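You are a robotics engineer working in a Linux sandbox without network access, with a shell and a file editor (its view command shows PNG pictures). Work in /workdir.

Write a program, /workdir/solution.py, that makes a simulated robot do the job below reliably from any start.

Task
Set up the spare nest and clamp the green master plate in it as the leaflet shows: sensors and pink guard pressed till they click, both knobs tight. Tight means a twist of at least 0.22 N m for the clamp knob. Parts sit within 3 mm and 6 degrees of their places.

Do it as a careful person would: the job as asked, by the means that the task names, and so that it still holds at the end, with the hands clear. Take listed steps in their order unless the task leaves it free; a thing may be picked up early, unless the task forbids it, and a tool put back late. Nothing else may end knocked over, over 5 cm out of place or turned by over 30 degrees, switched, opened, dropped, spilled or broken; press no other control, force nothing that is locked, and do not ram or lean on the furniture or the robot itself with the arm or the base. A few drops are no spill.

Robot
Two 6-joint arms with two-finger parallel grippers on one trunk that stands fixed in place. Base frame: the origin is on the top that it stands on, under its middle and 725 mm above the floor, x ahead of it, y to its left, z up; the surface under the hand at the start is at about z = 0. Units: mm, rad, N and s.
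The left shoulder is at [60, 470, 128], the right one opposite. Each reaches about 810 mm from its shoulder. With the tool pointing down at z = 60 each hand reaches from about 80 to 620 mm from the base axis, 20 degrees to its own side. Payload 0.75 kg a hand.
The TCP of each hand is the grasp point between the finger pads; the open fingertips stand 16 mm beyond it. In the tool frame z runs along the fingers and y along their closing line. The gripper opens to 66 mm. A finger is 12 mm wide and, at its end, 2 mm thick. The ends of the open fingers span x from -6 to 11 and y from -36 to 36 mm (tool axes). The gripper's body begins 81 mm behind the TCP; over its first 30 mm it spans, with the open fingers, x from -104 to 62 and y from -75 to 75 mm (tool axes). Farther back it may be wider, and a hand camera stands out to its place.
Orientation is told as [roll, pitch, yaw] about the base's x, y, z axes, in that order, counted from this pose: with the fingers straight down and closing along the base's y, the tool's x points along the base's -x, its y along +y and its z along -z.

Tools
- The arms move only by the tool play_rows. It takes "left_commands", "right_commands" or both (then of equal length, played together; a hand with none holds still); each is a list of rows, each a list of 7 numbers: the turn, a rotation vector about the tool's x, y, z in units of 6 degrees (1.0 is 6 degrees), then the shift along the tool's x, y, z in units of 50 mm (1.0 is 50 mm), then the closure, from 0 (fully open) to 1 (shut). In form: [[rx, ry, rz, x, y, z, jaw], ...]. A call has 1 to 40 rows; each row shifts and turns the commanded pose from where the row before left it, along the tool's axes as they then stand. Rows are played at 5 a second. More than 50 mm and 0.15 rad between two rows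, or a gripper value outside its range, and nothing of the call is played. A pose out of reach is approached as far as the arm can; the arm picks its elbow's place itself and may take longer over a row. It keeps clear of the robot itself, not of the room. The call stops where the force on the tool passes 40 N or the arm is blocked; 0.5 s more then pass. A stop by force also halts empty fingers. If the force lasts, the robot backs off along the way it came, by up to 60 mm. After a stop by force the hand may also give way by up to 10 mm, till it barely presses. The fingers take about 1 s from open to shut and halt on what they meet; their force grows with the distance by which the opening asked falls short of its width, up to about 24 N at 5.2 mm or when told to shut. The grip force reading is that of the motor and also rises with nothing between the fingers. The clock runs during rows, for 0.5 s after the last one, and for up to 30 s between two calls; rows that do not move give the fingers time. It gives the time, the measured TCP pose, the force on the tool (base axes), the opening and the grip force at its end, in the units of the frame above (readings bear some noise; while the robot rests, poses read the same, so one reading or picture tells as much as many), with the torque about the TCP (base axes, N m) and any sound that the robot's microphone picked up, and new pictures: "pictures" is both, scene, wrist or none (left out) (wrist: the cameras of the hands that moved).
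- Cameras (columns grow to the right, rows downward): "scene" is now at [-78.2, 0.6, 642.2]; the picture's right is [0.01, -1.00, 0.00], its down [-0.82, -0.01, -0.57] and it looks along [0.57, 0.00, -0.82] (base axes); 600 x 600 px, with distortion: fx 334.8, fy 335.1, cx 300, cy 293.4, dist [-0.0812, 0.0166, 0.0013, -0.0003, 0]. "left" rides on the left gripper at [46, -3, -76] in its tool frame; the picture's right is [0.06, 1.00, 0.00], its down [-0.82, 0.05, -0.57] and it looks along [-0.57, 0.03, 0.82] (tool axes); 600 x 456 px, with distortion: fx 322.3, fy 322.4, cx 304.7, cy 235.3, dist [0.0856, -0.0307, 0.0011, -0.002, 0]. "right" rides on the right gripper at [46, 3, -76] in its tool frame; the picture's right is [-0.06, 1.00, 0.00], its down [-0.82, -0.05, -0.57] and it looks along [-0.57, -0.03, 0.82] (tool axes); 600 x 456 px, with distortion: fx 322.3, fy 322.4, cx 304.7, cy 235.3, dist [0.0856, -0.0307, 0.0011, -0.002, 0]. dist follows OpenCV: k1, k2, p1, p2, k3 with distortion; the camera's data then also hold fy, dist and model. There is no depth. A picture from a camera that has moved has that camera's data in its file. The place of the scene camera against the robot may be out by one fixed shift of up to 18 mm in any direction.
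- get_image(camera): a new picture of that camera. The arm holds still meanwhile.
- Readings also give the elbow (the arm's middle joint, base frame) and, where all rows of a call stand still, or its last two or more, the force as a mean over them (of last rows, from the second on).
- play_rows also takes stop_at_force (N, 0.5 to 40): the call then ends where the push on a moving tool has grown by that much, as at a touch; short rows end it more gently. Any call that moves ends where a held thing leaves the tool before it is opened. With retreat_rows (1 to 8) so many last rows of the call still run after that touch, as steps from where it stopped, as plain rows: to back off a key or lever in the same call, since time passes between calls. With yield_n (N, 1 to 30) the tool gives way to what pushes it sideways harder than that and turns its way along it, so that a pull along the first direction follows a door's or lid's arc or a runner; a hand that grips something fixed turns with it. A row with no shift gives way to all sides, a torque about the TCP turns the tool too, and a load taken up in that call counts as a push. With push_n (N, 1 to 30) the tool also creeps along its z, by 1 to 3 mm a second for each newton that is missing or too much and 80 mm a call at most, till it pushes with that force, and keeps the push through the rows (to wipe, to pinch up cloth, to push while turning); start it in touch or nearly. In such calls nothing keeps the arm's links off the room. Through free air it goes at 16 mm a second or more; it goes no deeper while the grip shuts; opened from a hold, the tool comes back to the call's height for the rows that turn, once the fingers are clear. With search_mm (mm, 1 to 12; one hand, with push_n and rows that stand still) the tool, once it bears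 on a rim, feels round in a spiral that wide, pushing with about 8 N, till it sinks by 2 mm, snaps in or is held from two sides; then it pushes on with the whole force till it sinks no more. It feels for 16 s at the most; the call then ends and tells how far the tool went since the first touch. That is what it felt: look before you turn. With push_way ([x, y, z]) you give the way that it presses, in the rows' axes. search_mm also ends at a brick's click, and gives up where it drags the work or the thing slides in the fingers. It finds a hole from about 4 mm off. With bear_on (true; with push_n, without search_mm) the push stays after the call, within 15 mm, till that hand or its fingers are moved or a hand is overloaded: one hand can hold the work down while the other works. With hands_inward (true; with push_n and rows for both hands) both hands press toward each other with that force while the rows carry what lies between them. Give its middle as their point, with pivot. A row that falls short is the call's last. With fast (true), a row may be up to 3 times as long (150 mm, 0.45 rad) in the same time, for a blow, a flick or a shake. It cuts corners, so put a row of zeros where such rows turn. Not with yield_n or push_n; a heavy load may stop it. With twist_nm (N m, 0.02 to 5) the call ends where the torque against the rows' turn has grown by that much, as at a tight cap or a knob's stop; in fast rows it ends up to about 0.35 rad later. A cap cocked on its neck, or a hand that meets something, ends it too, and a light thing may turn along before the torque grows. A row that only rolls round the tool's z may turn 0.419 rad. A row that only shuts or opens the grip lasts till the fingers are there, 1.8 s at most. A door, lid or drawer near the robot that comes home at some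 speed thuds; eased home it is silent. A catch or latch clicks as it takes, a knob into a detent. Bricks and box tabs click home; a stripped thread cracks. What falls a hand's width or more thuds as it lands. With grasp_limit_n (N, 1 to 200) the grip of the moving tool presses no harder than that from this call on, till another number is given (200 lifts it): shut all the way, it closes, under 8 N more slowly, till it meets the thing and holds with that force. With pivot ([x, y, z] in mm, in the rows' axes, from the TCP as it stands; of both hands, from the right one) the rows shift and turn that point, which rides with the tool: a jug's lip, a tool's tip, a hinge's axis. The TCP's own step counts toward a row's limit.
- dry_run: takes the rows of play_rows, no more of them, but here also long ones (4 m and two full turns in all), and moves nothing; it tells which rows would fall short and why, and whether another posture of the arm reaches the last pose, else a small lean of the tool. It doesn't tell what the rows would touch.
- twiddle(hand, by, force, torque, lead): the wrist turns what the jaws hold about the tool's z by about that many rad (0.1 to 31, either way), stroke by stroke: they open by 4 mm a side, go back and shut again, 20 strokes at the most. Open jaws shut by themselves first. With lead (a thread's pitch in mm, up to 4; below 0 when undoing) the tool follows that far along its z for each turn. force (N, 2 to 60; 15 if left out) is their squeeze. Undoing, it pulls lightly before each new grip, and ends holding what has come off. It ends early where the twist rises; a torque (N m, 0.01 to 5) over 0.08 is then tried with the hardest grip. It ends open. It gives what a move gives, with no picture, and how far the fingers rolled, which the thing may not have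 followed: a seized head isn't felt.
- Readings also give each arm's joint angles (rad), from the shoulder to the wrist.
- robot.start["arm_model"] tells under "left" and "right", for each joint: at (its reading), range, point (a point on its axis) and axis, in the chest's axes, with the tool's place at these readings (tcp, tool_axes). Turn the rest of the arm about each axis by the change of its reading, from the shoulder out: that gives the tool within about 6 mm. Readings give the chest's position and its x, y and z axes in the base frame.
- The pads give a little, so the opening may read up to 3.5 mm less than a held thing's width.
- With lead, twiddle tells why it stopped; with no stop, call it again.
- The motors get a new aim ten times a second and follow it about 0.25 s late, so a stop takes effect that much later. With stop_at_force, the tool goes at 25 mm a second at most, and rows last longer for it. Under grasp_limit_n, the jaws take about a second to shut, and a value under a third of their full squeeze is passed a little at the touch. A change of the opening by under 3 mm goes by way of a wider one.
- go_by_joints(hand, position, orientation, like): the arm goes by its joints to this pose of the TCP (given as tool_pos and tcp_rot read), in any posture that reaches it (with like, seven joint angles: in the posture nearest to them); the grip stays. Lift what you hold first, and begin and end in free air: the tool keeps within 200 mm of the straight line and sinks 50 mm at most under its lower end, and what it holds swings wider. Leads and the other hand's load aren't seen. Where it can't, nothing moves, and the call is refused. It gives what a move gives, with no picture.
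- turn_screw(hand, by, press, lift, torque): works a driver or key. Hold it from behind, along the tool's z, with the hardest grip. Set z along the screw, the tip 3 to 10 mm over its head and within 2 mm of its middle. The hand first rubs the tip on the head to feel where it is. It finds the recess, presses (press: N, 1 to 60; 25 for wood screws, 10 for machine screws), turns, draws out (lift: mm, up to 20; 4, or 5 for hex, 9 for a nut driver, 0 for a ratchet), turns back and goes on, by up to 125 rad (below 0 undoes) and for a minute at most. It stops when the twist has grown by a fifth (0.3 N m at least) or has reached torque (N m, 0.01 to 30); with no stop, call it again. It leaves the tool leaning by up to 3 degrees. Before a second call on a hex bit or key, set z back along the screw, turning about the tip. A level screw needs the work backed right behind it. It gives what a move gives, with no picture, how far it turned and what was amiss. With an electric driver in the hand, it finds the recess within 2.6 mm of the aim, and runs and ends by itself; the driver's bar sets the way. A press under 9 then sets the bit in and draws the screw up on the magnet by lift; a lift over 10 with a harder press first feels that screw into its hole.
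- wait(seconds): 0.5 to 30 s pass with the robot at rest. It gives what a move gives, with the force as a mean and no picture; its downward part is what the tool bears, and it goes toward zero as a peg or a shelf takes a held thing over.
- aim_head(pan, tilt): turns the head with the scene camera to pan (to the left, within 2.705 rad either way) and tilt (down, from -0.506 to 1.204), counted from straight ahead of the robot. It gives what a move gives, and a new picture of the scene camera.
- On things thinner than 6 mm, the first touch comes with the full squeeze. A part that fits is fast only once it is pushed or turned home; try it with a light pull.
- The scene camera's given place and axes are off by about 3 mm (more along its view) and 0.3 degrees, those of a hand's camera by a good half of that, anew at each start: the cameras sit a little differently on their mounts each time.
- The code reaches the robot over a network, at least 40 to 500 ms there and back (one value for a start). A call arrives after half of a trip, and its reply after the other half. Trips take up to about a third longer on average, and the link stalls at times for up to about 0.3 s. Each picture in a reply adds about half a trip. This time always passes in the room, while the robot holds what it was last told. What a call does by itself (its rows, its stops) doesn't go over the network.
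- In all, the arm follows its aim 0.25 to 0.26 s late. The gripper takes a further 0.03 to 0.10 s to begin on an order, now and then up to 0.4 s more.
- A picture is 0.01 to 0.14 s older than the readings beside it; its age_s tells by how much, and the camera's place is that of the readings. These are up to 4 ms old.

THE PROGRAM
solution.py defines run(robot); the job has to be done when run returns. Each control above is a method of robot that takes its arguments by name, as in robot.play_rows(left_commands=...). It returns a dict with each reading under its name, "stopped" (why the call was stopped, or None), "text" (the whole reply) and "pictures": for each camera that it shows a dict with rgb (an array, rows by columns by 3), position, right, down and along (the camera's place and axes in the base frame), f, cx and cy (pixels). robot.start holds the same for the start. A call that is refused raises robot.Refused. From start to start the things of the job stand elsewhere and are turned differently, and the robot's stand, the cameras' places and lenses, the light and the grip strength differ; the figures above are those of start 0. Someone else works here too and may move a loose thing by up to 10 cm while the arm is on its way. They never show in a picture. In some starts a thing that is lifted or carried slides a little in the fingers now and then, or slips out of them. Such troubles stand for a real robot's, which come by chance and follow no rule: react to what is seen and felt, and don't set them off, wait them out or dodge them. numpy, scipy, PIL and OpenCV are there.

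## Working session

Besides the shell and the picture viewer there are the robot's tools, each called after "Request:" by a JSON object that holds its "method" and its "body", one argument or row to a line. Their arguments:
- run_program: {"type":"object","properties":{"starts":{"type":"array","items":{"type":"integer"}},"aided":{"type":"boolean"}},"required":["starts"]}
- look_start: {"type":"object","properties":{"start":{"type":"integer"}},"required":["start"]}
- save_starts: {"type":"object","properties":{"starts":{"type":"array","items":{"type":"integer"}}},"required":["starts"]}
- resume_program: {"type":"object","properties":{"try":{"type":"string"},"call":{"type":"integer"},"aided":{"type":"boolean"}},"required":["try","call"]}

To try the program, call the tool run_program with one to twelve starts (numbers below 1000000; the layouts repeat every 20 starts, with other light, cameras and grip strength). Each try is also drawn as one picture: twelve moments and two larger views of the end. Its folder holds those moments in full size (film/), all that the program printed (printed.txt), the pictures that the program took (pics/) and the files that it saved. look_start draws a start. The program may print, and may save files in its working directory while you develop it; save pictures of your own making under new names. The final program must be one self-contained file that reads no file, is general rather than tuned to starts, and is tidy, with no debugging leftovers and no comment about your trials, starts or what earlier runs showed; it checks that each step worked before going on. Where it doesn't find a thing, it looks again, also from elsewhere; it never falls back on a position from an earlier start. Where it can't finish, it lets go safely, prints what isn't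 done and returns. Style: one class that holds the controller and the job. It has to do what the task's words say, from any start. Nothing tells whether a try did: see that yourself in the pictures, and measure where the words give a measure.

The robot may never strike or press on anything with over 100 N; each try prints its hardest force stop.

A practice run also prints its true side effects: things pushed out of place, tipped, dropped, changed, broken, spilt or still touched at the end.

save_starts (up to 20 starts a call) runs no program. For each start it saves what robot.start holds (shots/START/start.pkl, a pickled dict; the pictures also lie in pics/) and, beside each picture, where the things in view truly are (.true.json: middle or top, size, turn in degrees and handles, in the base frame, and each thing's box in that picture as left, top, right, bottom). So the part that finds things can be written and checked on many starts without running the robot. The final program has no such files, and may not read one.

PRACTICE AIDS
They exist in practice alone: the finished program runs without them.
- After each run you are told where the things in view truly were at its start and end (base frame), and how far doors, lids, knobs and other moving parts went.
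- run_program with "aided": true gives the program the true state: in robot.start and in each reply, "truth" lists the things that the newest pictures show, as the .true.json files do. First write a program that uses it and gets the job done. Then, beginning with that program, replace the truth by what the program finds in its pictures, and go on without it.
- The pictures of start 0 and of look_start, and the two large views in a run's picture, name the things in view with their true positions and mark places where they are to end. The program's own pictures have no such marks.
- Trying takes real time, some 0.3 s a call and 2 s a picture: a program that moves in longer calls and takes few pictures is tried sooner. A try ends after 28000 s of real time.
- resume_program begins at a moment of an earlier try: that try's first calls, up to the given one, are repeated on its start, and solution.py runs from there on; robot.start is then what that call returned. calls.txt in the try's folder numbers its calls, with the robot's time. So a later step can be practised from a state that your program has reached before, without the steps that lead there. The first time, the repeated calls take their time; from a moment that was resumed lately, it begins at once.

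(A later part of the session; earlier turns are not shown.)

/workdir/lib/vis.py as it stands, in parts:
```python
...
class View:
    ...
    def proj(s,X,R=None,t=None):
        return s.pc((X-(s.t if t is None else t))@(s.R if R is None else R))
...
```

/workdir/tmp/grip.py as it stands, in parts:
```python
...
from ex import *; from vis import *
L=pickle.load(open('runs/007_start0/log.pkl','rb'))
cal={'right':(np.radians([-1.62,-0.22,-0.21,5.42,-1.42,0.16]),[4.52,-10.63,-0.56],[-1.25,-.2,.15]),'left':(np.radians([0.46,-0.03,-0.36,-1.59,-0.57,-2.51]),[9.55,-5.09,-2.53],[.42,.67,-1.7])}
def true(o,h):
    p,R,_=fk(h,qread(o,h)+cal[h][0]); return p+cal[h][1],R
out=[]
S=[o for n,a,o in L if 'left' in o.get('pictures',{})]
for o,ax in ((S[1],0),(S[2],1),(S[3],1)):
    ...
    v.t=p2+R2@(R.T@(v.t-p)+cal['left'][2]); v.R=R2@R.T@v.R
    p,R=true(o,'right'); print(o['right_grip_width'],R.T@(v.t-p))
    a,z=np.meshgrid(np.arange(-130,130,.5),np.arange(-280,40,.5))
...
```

View /workdir/tmp/a.png

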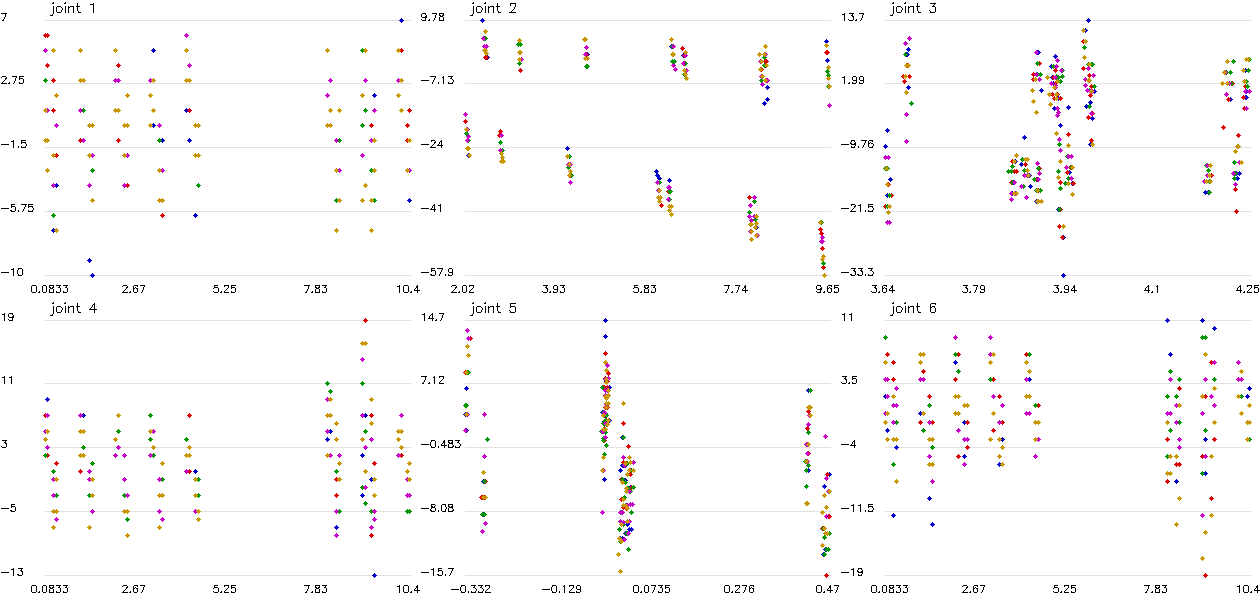

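View /workdir/tmp/b.png

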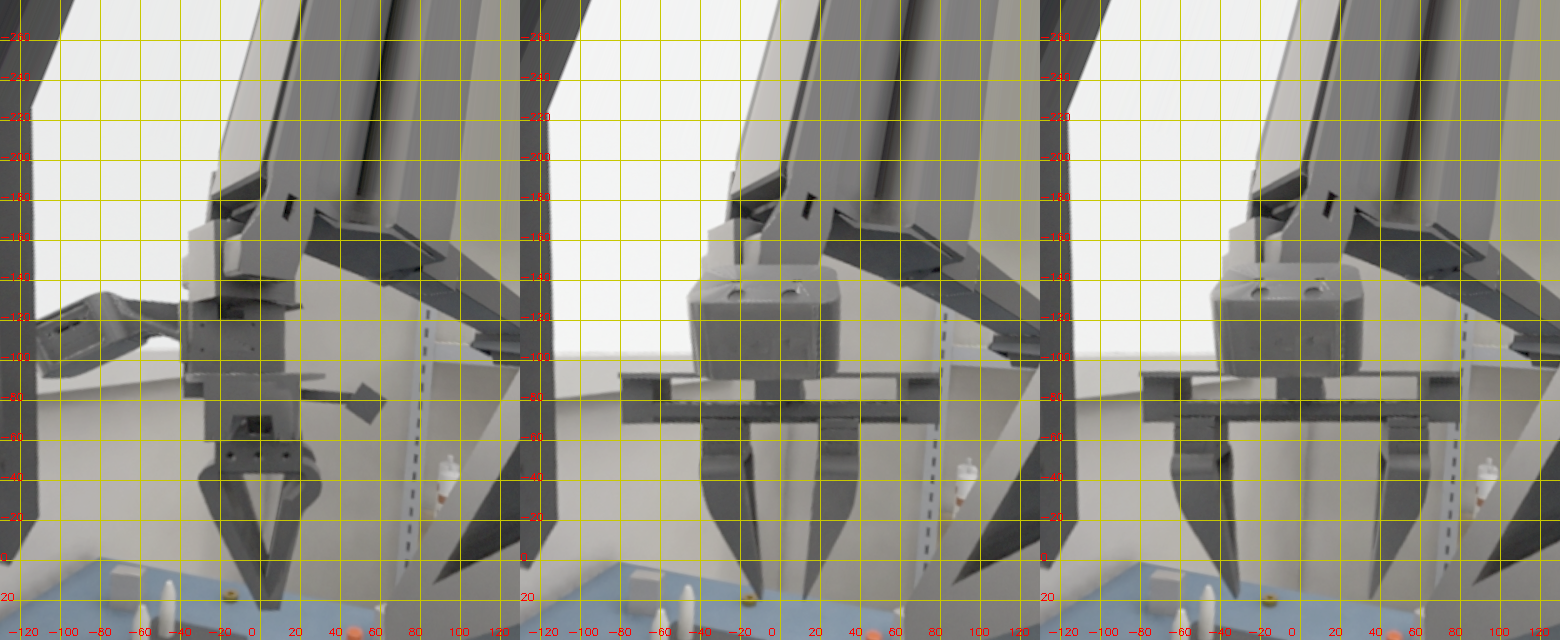

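```bash
cd /workdir; df -h . | tail -1; mkdir -p src dev; cat > src/a_math.py <<'EOF'
"""Sets up the spare nest and clamps the master plate in it, in the order of the leaflet.

Units are mm, rad, N and s. Poses are 4 x 4 matrices. The work frame is the robot's base frame
as the scene camera sees it, with the bench at z = 0. Both arms are calibrated on the nest's own
markings, and every part is measured with the hand cameras before and after it is moved.
"""
from types import SimpleNamespace

import cv2
import numpy as np
from scipy.optimize import least_squares
from scipy.spatial.transform import Rotation

# ---------------------------------------------------------------------------- poses

UP = np.array([0.0, 0.0, 1.0])


def shift(x=0.0, y=0.0, z=0.0):
    pose = np.eye(4)
    pose[:3, 3] = x, y, z
    return pose


def turn(x=0.0, y=0.0, z=0.0):
    """The pose that turns by this rotation vector."""
    pose = np.eye(4)
    pose[:3, :3] = cv2.Rodrigues(np.array([x, y, z], float))[0]
    return pose


def inverse(pose):
    back = np.eye(4)
    back[:3, :3] = pose[:3, :3].T
    back[:3, 3] = -pose[:3, 3] @ pose[:3, :3]
    return back


def carry(pose, points):
    return np.asarray(points, float) @ pose[:3, :3].T + pose[:3, 3]


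def rotation_vector(matrix):
    return Rotation.from_matrix(matrix[:3, :3]).as_rotvec()


def nudged(pose, step):
    """The pose shifted by step[:3] and turned about its own origin by step[3:], in outer axes."""
    moved = turn(*step[3:]) @ pose
    moved[:3, 3] = pose[:3, 3] + step[:3]
    return moved


def difference(pose, origin):
    """The step that nudges origin to pose."""
    return np.r_[pose[:3, 3] - origin[:3, 3], rotation_vector(pose[:3, :3] @ origin[:3, :3].T)]


def unit(vector):
    return vector / (np.linalg.norm(vector, axis=-1, keepdims=True) + 1e-12)


def heading(pose):
    return np.arctan2(pose[1, 0], pose[0, 0])


# ---------------------------------------------------------------------------- arms

HANDS = ("right", "left")
OTHER = {"right": "left", "left": "right"}
TOOL_DOWN = np.diag([-1.0, 1.0, -1.0, 1.0])
UPPER_ARM, FOREARM, HAND_LENGTH = np.array([59.5, 0.0, 300.0]), 300.0, 199.7
JOINT_LOW = np.array([-2.9, -1.6, 0.45, -2.9, 0.2, -2.9])
JOINT_HIGH = np.array([2.9, 1.15, 2.95, 2.9, 2.12, 2.9])
FULL_OPENING = 66.0


def arm_frames(shoulder, q):
    """The frames of the upper arm, the forearm and the tool."""
    upper = shift(*shoulder) @ turn(z=q[0]) @ turn(y=q[1])
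    fore = upper @ shift(*UPPER_ARM) @ turn(y=q[2])
    tool = fore @ shift(z=FOREARM) @ turn(z=q[3]) @ turn(y=q[4]) @ turn(z=q[5]) @ shift(z=HAND_LENGTH)
    return upper, fore, tool


def joints_for(shoulder, tool):
    """The joint angles (elbow up) for this tool pose; stretched if it is out of reach."""
    wrist = tool[:3, 3] - HAND_LENGTH * tool[:3, 2] - shoulder
    upper, crook = np.linalg.norm(UPPER_ARM), np.arctan2(UPPER_ARM[0], UPPER_ARM[2])
    bend = np.arccos(np.clip((wrist @ wrist - upper ** 2 - FOREARM ** 2) / (2 * upper * FOREARM), -1, 1))
    waist = np.arctan2(wrist[1], wrist[0])
    lean = (np.arctan2(np.hypot(*wrist[:2]), wrist[2]) - crook
            - np.arctan2(FOREARM * np.sin(bend), upper + FOREARM * np.cos(bend)))
    rest = (turn(z=waist) @ turn(y=lean + bend + crook)).T @ tool
    return np.array([waist, lean, bend + crook, np.arctan2(rest[1, 2], rest[0, 2]),
                     np.arccos(np.clip(rest[2, 2], -1, 1)), np.arctan2(rest[2, 1], -rest[2, 0])])


def weight_torques(q):
    """Roughly what the arm's own weight asks of each joint, in N m."""
    hand = 0.8 * (np.sin(q[1] + q[2]) * np.cos(q[4]) + np.cos(q[1] + q[2]) * np.sin(q[4]) * np.cos(q[3]))
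    elbow = 4.0 * np.sin(q[1] + q[2]) + hand
    return np.array([0, 7.1 * np.sin(q[1] + 0.196) + elbow, elbow, 0, hand, 0])


def dead_band(q):
    """By how much the command must lead each joint to move it backwards and forwards."""
    load = weight_torques(q)
    backwards = np.array([-2, -12 - 4.2 * load[1], -15, -3.5, -4 - 6 * load[4], -2.5])
    forwards = np.array([2, 3 - 0.75 * load[1], 3, 3.5, 4 - 6 * load[4], 2.5])
    return backwards / 1000, forwards / 1000


# An arm's errors: joint zeros, bending under load, the shoulder's place, the camera's seat.
ERROR_SPREAD = np.r_[[0.03, 0.02, 0.02, 0.05, 0.05, 0.05], [0.001, 0.002, 0.005],
                     [12, 12, 8], [1.3, 1.3, 1.3], [0.003, 0.003, 0.003]]


def joint_errors(errors, q):
    return errors[:6] + np.array([0, errors[6], errors[7], 0, errors[8], 0]) * (weight_torques(q) - [0, 7, 4, 0, 0, 0])


def true_tool(shoulder, errors, q):
    return arm_frames(shoulder + errors[9:12], q + joint_errors(errors, q))[2]


def tool_reading(reply, hand):
    pose = np.eye(4)
    pose[:3, :3] = Rotation.from_euler("xyz", reply[hand + "_tcp_rot"]).as_matrix()
    pose[:3, 3] = reply[hand + "_tool_pos"]
    return pose @ TOOL_DOWN


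EOF
cat > dev/util.py <<'EOF'
import sys,glob,pickle,json,os,time
for f in sorted(glob.glob('/workdir/src/[a-z]_*.py')): exec(compile(open(f).read(),f,'exec'))
sys.path.insert(0,'/workdir/lib')
np.set_printoptions(precision=2,suppress=True,linewidth=220)
def start(i): return pickle.load(open(f'/workdir/shots/{i}/start.pkl','rb'))
def truth(i):
    T={}
    for cam in ['scene','left','right']:
        for t in json.load(open(f'/workdir/shots/{i}/pics/000_{cam}.true.json'))['things']: T[(t['name'],tuple(t['centre']))]=t
    return list(T.values())
def tile(ims,cols,f='/workdir/tmp/a.png'):
    h=max(i.shape[0] for i in ims);w=max(i.shape[1] for i in ims)
    ims=[cv2.copyMakeBorder(i,0,h-i.shape[0],0,w-i.shape[1],0) for i in ims]; ims+=[ims[0]*0]*((-len(ims))%cols)
    cv2.imwrite(f,np.vstack([np.hstack(ims[i:i+cols]) for i in range(0,len(ims),cols)]))
EOF
cat > tmp/fing.py <<'EOF'
exec(open('/workdir/dev/util.py').read())
from vis import View
L=pickle.load(open('runs/007_start0/log.pkl','rb'))
S=[o for n,a,o in L if 'right' in o.get('pictures',{})]
S=[S[0],S[5],S[6],S[4],S[7],S[8]]
# triangulate finger corners from their shift with the opening (raw picture coordinates)
ims=[]
F=np.array([[-2,0,17],[7,0,17],[-2,2.5,17],[7,2.5,17],[27,4,-40],[27,24,-40],[27,4,-48],[27,26,-48],[-26,4,-42],[-26,26,-42],[20,6,-66],[20,28,-66],[-20,6,-66],[-20,28,-66],[20,20,-20]])
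for o in S:
    v=View(o['pictures']['right']); T=tool_reading(o,'right'); w=o['right_grip_width']
    im=(255*(v.rgb[...,::-1]/255.)**.6).astype('u1').copy()
    for s in(1,-1):
        P=v.proj(carry(T,(F+[0,w/2,0])*[1,s,1]))
        for i,p in enumerate(P): cv2.circle(im,tuple(p.astype(int)),2,(0,0,255),-1); cv2.putText(im,str(i),tuple(p.astype(int)),0,.35,(0,255,255))
    ims.append(im)
tile(ims,3)
EOF
python3 tmp/fing.py
```

```text
/dev/vda        252G  1.8G   80G   3% /
```

View /workdir/tmp/a.png

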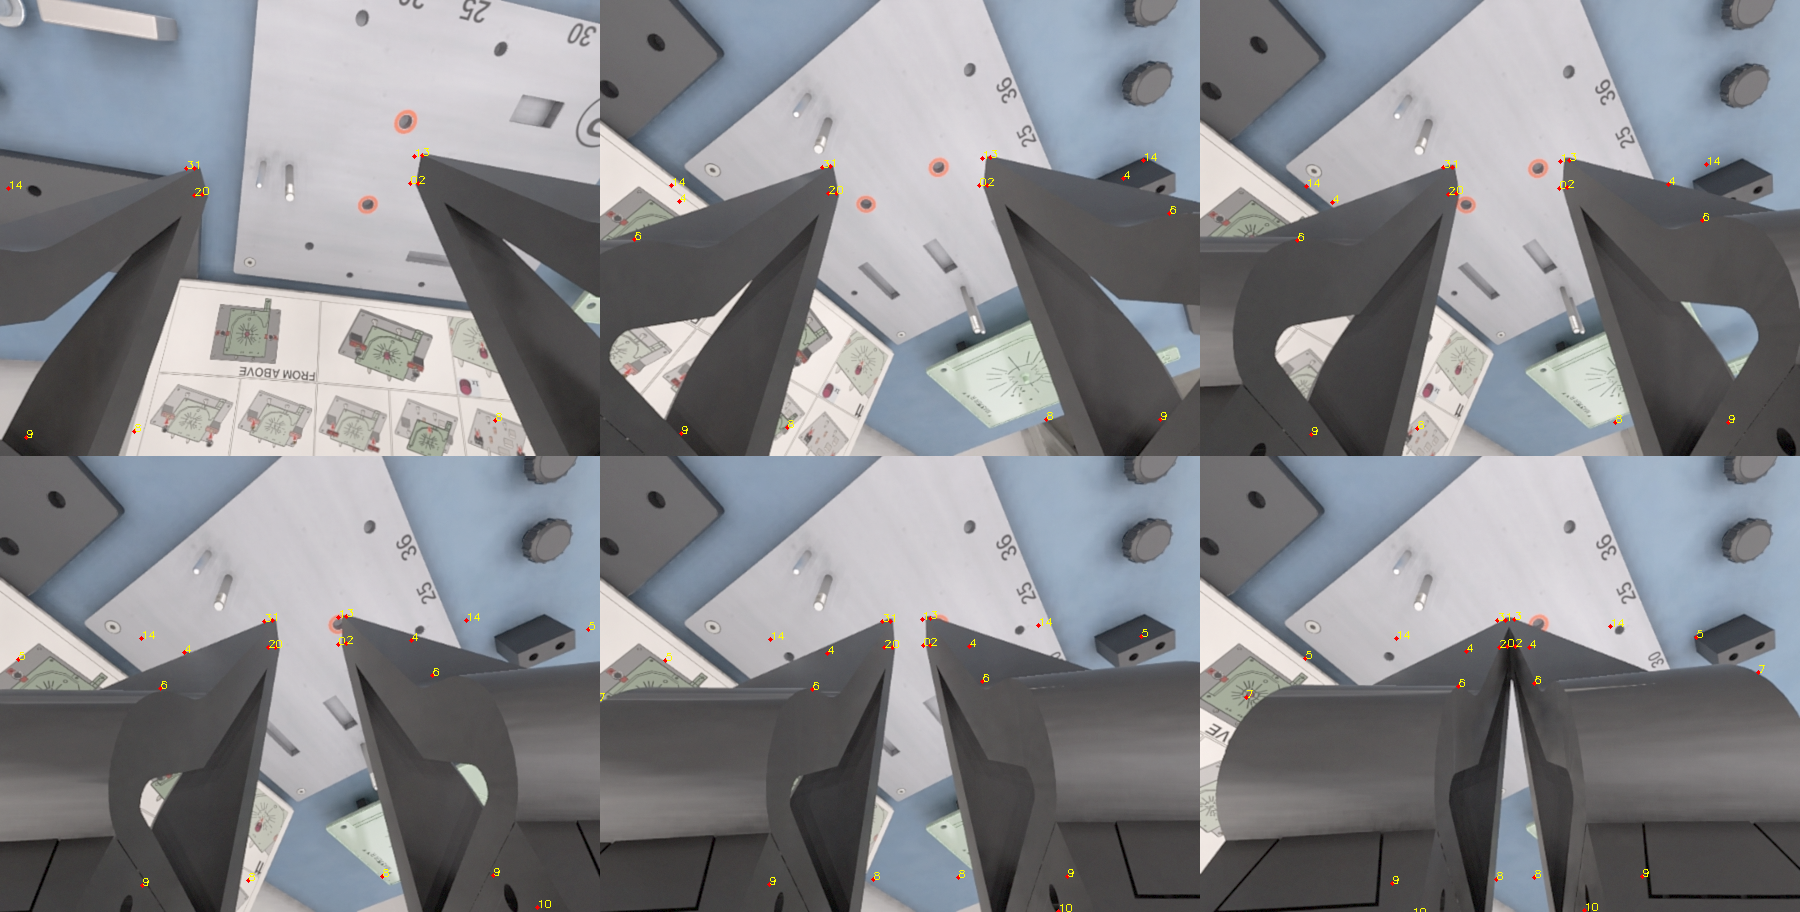

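```bash
cd /workdir && ls . src lib dev tmp exp runs 2>/dev/null | head -120 && cat src/a_math.py && cat dev/util.py
```

```text
.:
dev
dry.sh
exp
lib
mk.sh
pics
runs
sheet.py
shots
solution.py
src
start0
tmp

dev:
util.py

exp:
e1.py
e2.py
e3.py
e4.py

lib:
ex.py
geo.py
kin.py
plot.py
vis.py

runs:
002_start0
003_start0
004_start0
005_start0
006_start0
006_start1
007_start0
007_start12
007_start3
007_start6
007_start9

src:
a_math.py

tmp:
V.pkl
V2.pkl
a.png
an3.py
an4.py
an5.py
b.png
ba.py
ba2.py
c.png
dist.png
err.py
fing.py
grip.py
leaflet.png
log.pkl
m0.png
m12.png
m16.png
m4.png
m8.png
rec.pkl
stitch.py
"""Sets up the spare nest and clamps the master plate in it, in the order of the leaflet.

Units are mm, rad, N and s. Poses are 4 x 4 matrices. The work frame is the robot's base frame
as the scene camera sees it, with the bench at z = 0. Both arms are calibrated on the nest's own
markings, and every part is measured with the hand cameras before and after it is moved.
"""
from types import SimpleNamespace

import cv2
import numpy as np
from scipy.optimize import least_squares
from scipy.spatial.transform import Rotation

# ---------------------------------------------------------------------------- poses

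UP = np.array([0.0, 0.0, 1.0])


def shift(x=0.0, y=0.0, z=0.0):
    pose = np.eye(4)
    pose[:3, 3] = x, y, z
    return pose


def turn(x=0.0, y=0.0, z=0.0):
    """The pose that turns by this rotation vector."""
    pose = np.eye(4)
    pose[:3, :3] = cv2.Rodrigues(np.array([x, y, z], float))[0]
    return pose


def inverse(pose):
    back = np.eye(4)
    back[:3, :3] = pose[:3, :3].T
    back[:3, 3] = -pose[:3, 3] @ pose[:3, :3]
    return back


def carry(pose, points):
    return np.asarray(points, float) @ pose[:3, :3].T + pose[:3, 3]


def rotation_vector(matrix):
    return Rotation.from_matrix(matrix[:3, :3]).as_rotvec()


def nudged(pose, step):
    """The pose shifted by step[:3] and turned about its own origin by step[3:], in outer axes."""
    moved = turn(*step[3:]) @ pose
    moved[:3, 3] = pose[:3, 3] + step[:3]
    return moved


def difference(pose, origin):
    """The step that nudges origin to pose."""
    return np.r_[pose[:3, 3] - origin[:3, 3], rotation_vector(pose[:3, :3] @ origin[:3, :3].T)]


def unit(vector):
    return vector / (np.linalg.norm(vector, axis=-1, keepdims=True) + 1e-12)


def heading(pose):
    return np.arctan2(pose[1, 0], pose[0, 0])


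# ---------------------------------------------------------------------------- arms

HANDS = ("right", "left")
OTHER = {"right": "left", "left": "right"}
TOOL_DOWN = np.diag([-1.0, 1.0, -1.0, 1.0])
UPPER_ARM, FOREARM, HAND_LENGTH = np.array([59.5, 0.0, 300.0]), 300.0, 199.7
JOINT_LOW = np.array([-2.9, -1.6, 0.45, -2.9, 0.2, -2.9])
JOINT_HIGH = np.array([2.9, 1.15, 2.95, 2.9, 2.12, 2.9])
FULL_OPENING = 66.0


def arm_frames(shoulder, q):
    """The frames of the upper arm, the forearm and the tool."""
    upper = shift(*shoulder) @ turn(z=q[0]) @ turn(y=q[1])
    fore = upper @ shift(*UPPER_ARM) @ turn(y=q[2])
    tool = fore @ shift(z=FOREARM) @ turn(z=q[3]) @ turn(y=q[4]) @ turn(z=q[5]) @ shift(z=HAND_LENGTH)
    return upper, fore, tool


def joints_for(shoulder, tool):
    """The joint angles (elbow up) for this tool pose; stretched if it is out of reach."""
    wrist = tool[:3, 3] - HAND_LENGTH * tool[:3, 2] - shoulder
    upper, crook = np.linalg.norm(UPPER_ARM), np.arctan2(UPPER_ARM[0], UPPER_ARM[2])
    bend = np.arccos(np.clip((wrist @ wrist - upper ** 2 - FOREARM ** 2) / (2 * upper * FOREARM), -1, 1))
    waist = np.arctan2(wrist[1], wrist[0])
    lean = (np.arctan2(np.hypot(*wrist[:2]), wrist[2]) - crook
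            - np.arctan2(FOREARM * np.sin(bend), upper + FOREARM * np.cos(bend)))
    rest = (turn(z=waist) @ turn(y=lean + bend + crook)).T @ tool
    return np.array([waist, lean, bend + crook, np.arctan2(rest[1, 2], rest[0, 2]),
                     np.arccos(np.clip(rest[2, 2], -1, 1)), np.arctan2(rest[2, 1], -rest[2, 0])])


def weight_torques(q):
    """Roughly what the arm's own weight asks of each joint, in N m."""
    hand = 0.8 * (np.sin(q[1] + q[2]) * np.cos(q[4]) + np.cos(q[1] + q[2]) * np.sin(q[4]) * np.cos(q[3]))
    elbow = 4.0 * np.sin(q[1] + q[2]) + hand
    return np.array([0, 7.1 * np.sin(q[1] + 0.196) + elbow, elbow, 0, hand, 0])


def dead_band(q):
    """By how much the command must lead each joint to move it backwards and forwards."""
    load = weight_torques(q)
    backwards = np.array([-2, -12 - 4.2 * load[1], -15, -3.5, -4 - 6 * load[4], -2.5])
    forwards = np.array([2, 3 - 0.75 * load[1], 3, 3.5, 4 - 6 * load[4], 2.5])
    return backwards / 1000, forwards / 1000


# An arm's errors: joint zeros, bending under load, the shoulder's place, the camera's seat.
ERROR_SPREAD = np.r_[[0.03, 0.02, 0.02, 0.05, 0.05, 0.05], [0.001, 0.002, 0.005],
                     [12, 12, 8], [1.3, 1.3, 1.3], [0.003, 0.003, 0.003]]


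def joint_errors(errors, q):
    return errors[:6] + np.array([0, errors[6], errors[7], 0, errors[8], 0]) * (weight_torques(q) - [0, 7, 4, 0, 0, 0])


def true_tool(shoulder, errors, q):
    return arm_frames(shoulder + errors[9:12], q + joint_errors(errors, q))[2]


def tool_reading(reply, hand):
    pose = np.eye(4)
    pose[:3, :3] = Rotation.from_euler("xyz", reply[hand + "_tcp_rot"]).as_matrix()
    pose[:3, 3] = reply[hand + "_tool_pos"]
    return pose @ TOOL_DOWN


import sys,glob,pickle,json,os,time
for f in sorted(glob.glob('/workdir/src/[a-z]_*.py')): exec(compile(open(f).read(),f,'exec'))
sys.path.insert(0,'/workdir/lib')
np.set_printoptions(precision=2,suppress=True,linewidth=220)
def start(i): return pickle.load(open(f'/workdir/shots/{i}/start.pkl','rb'))
def truth(i):
    T={}
    for cam in ['scene','left','right']:
        for t in json.load(open(f'/workdir/shots/{i}/pics/000_{cam}.true.json'))['things']: T[(t['name'],tuple(t['centre']))]=t
    return list(T.values())
def tile(ims,cols,f='/workdir/tmp/a.png'):
    h=max(i.shape[0] for i in ims);w=max(i.shape[1] for i in ims)
    ims=[cv2.copyMakeBorder(i,0,h-i.shape[0],0,w-i.shape[1],0) for i in ims]; ims+=[ims[0]*0]*((-len(ims))%cols)
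    cv2.imwrite(f,np.vstack([np.hstack(ims[i:i+cols]) for i in range(0,len(ims),cols)]))
```

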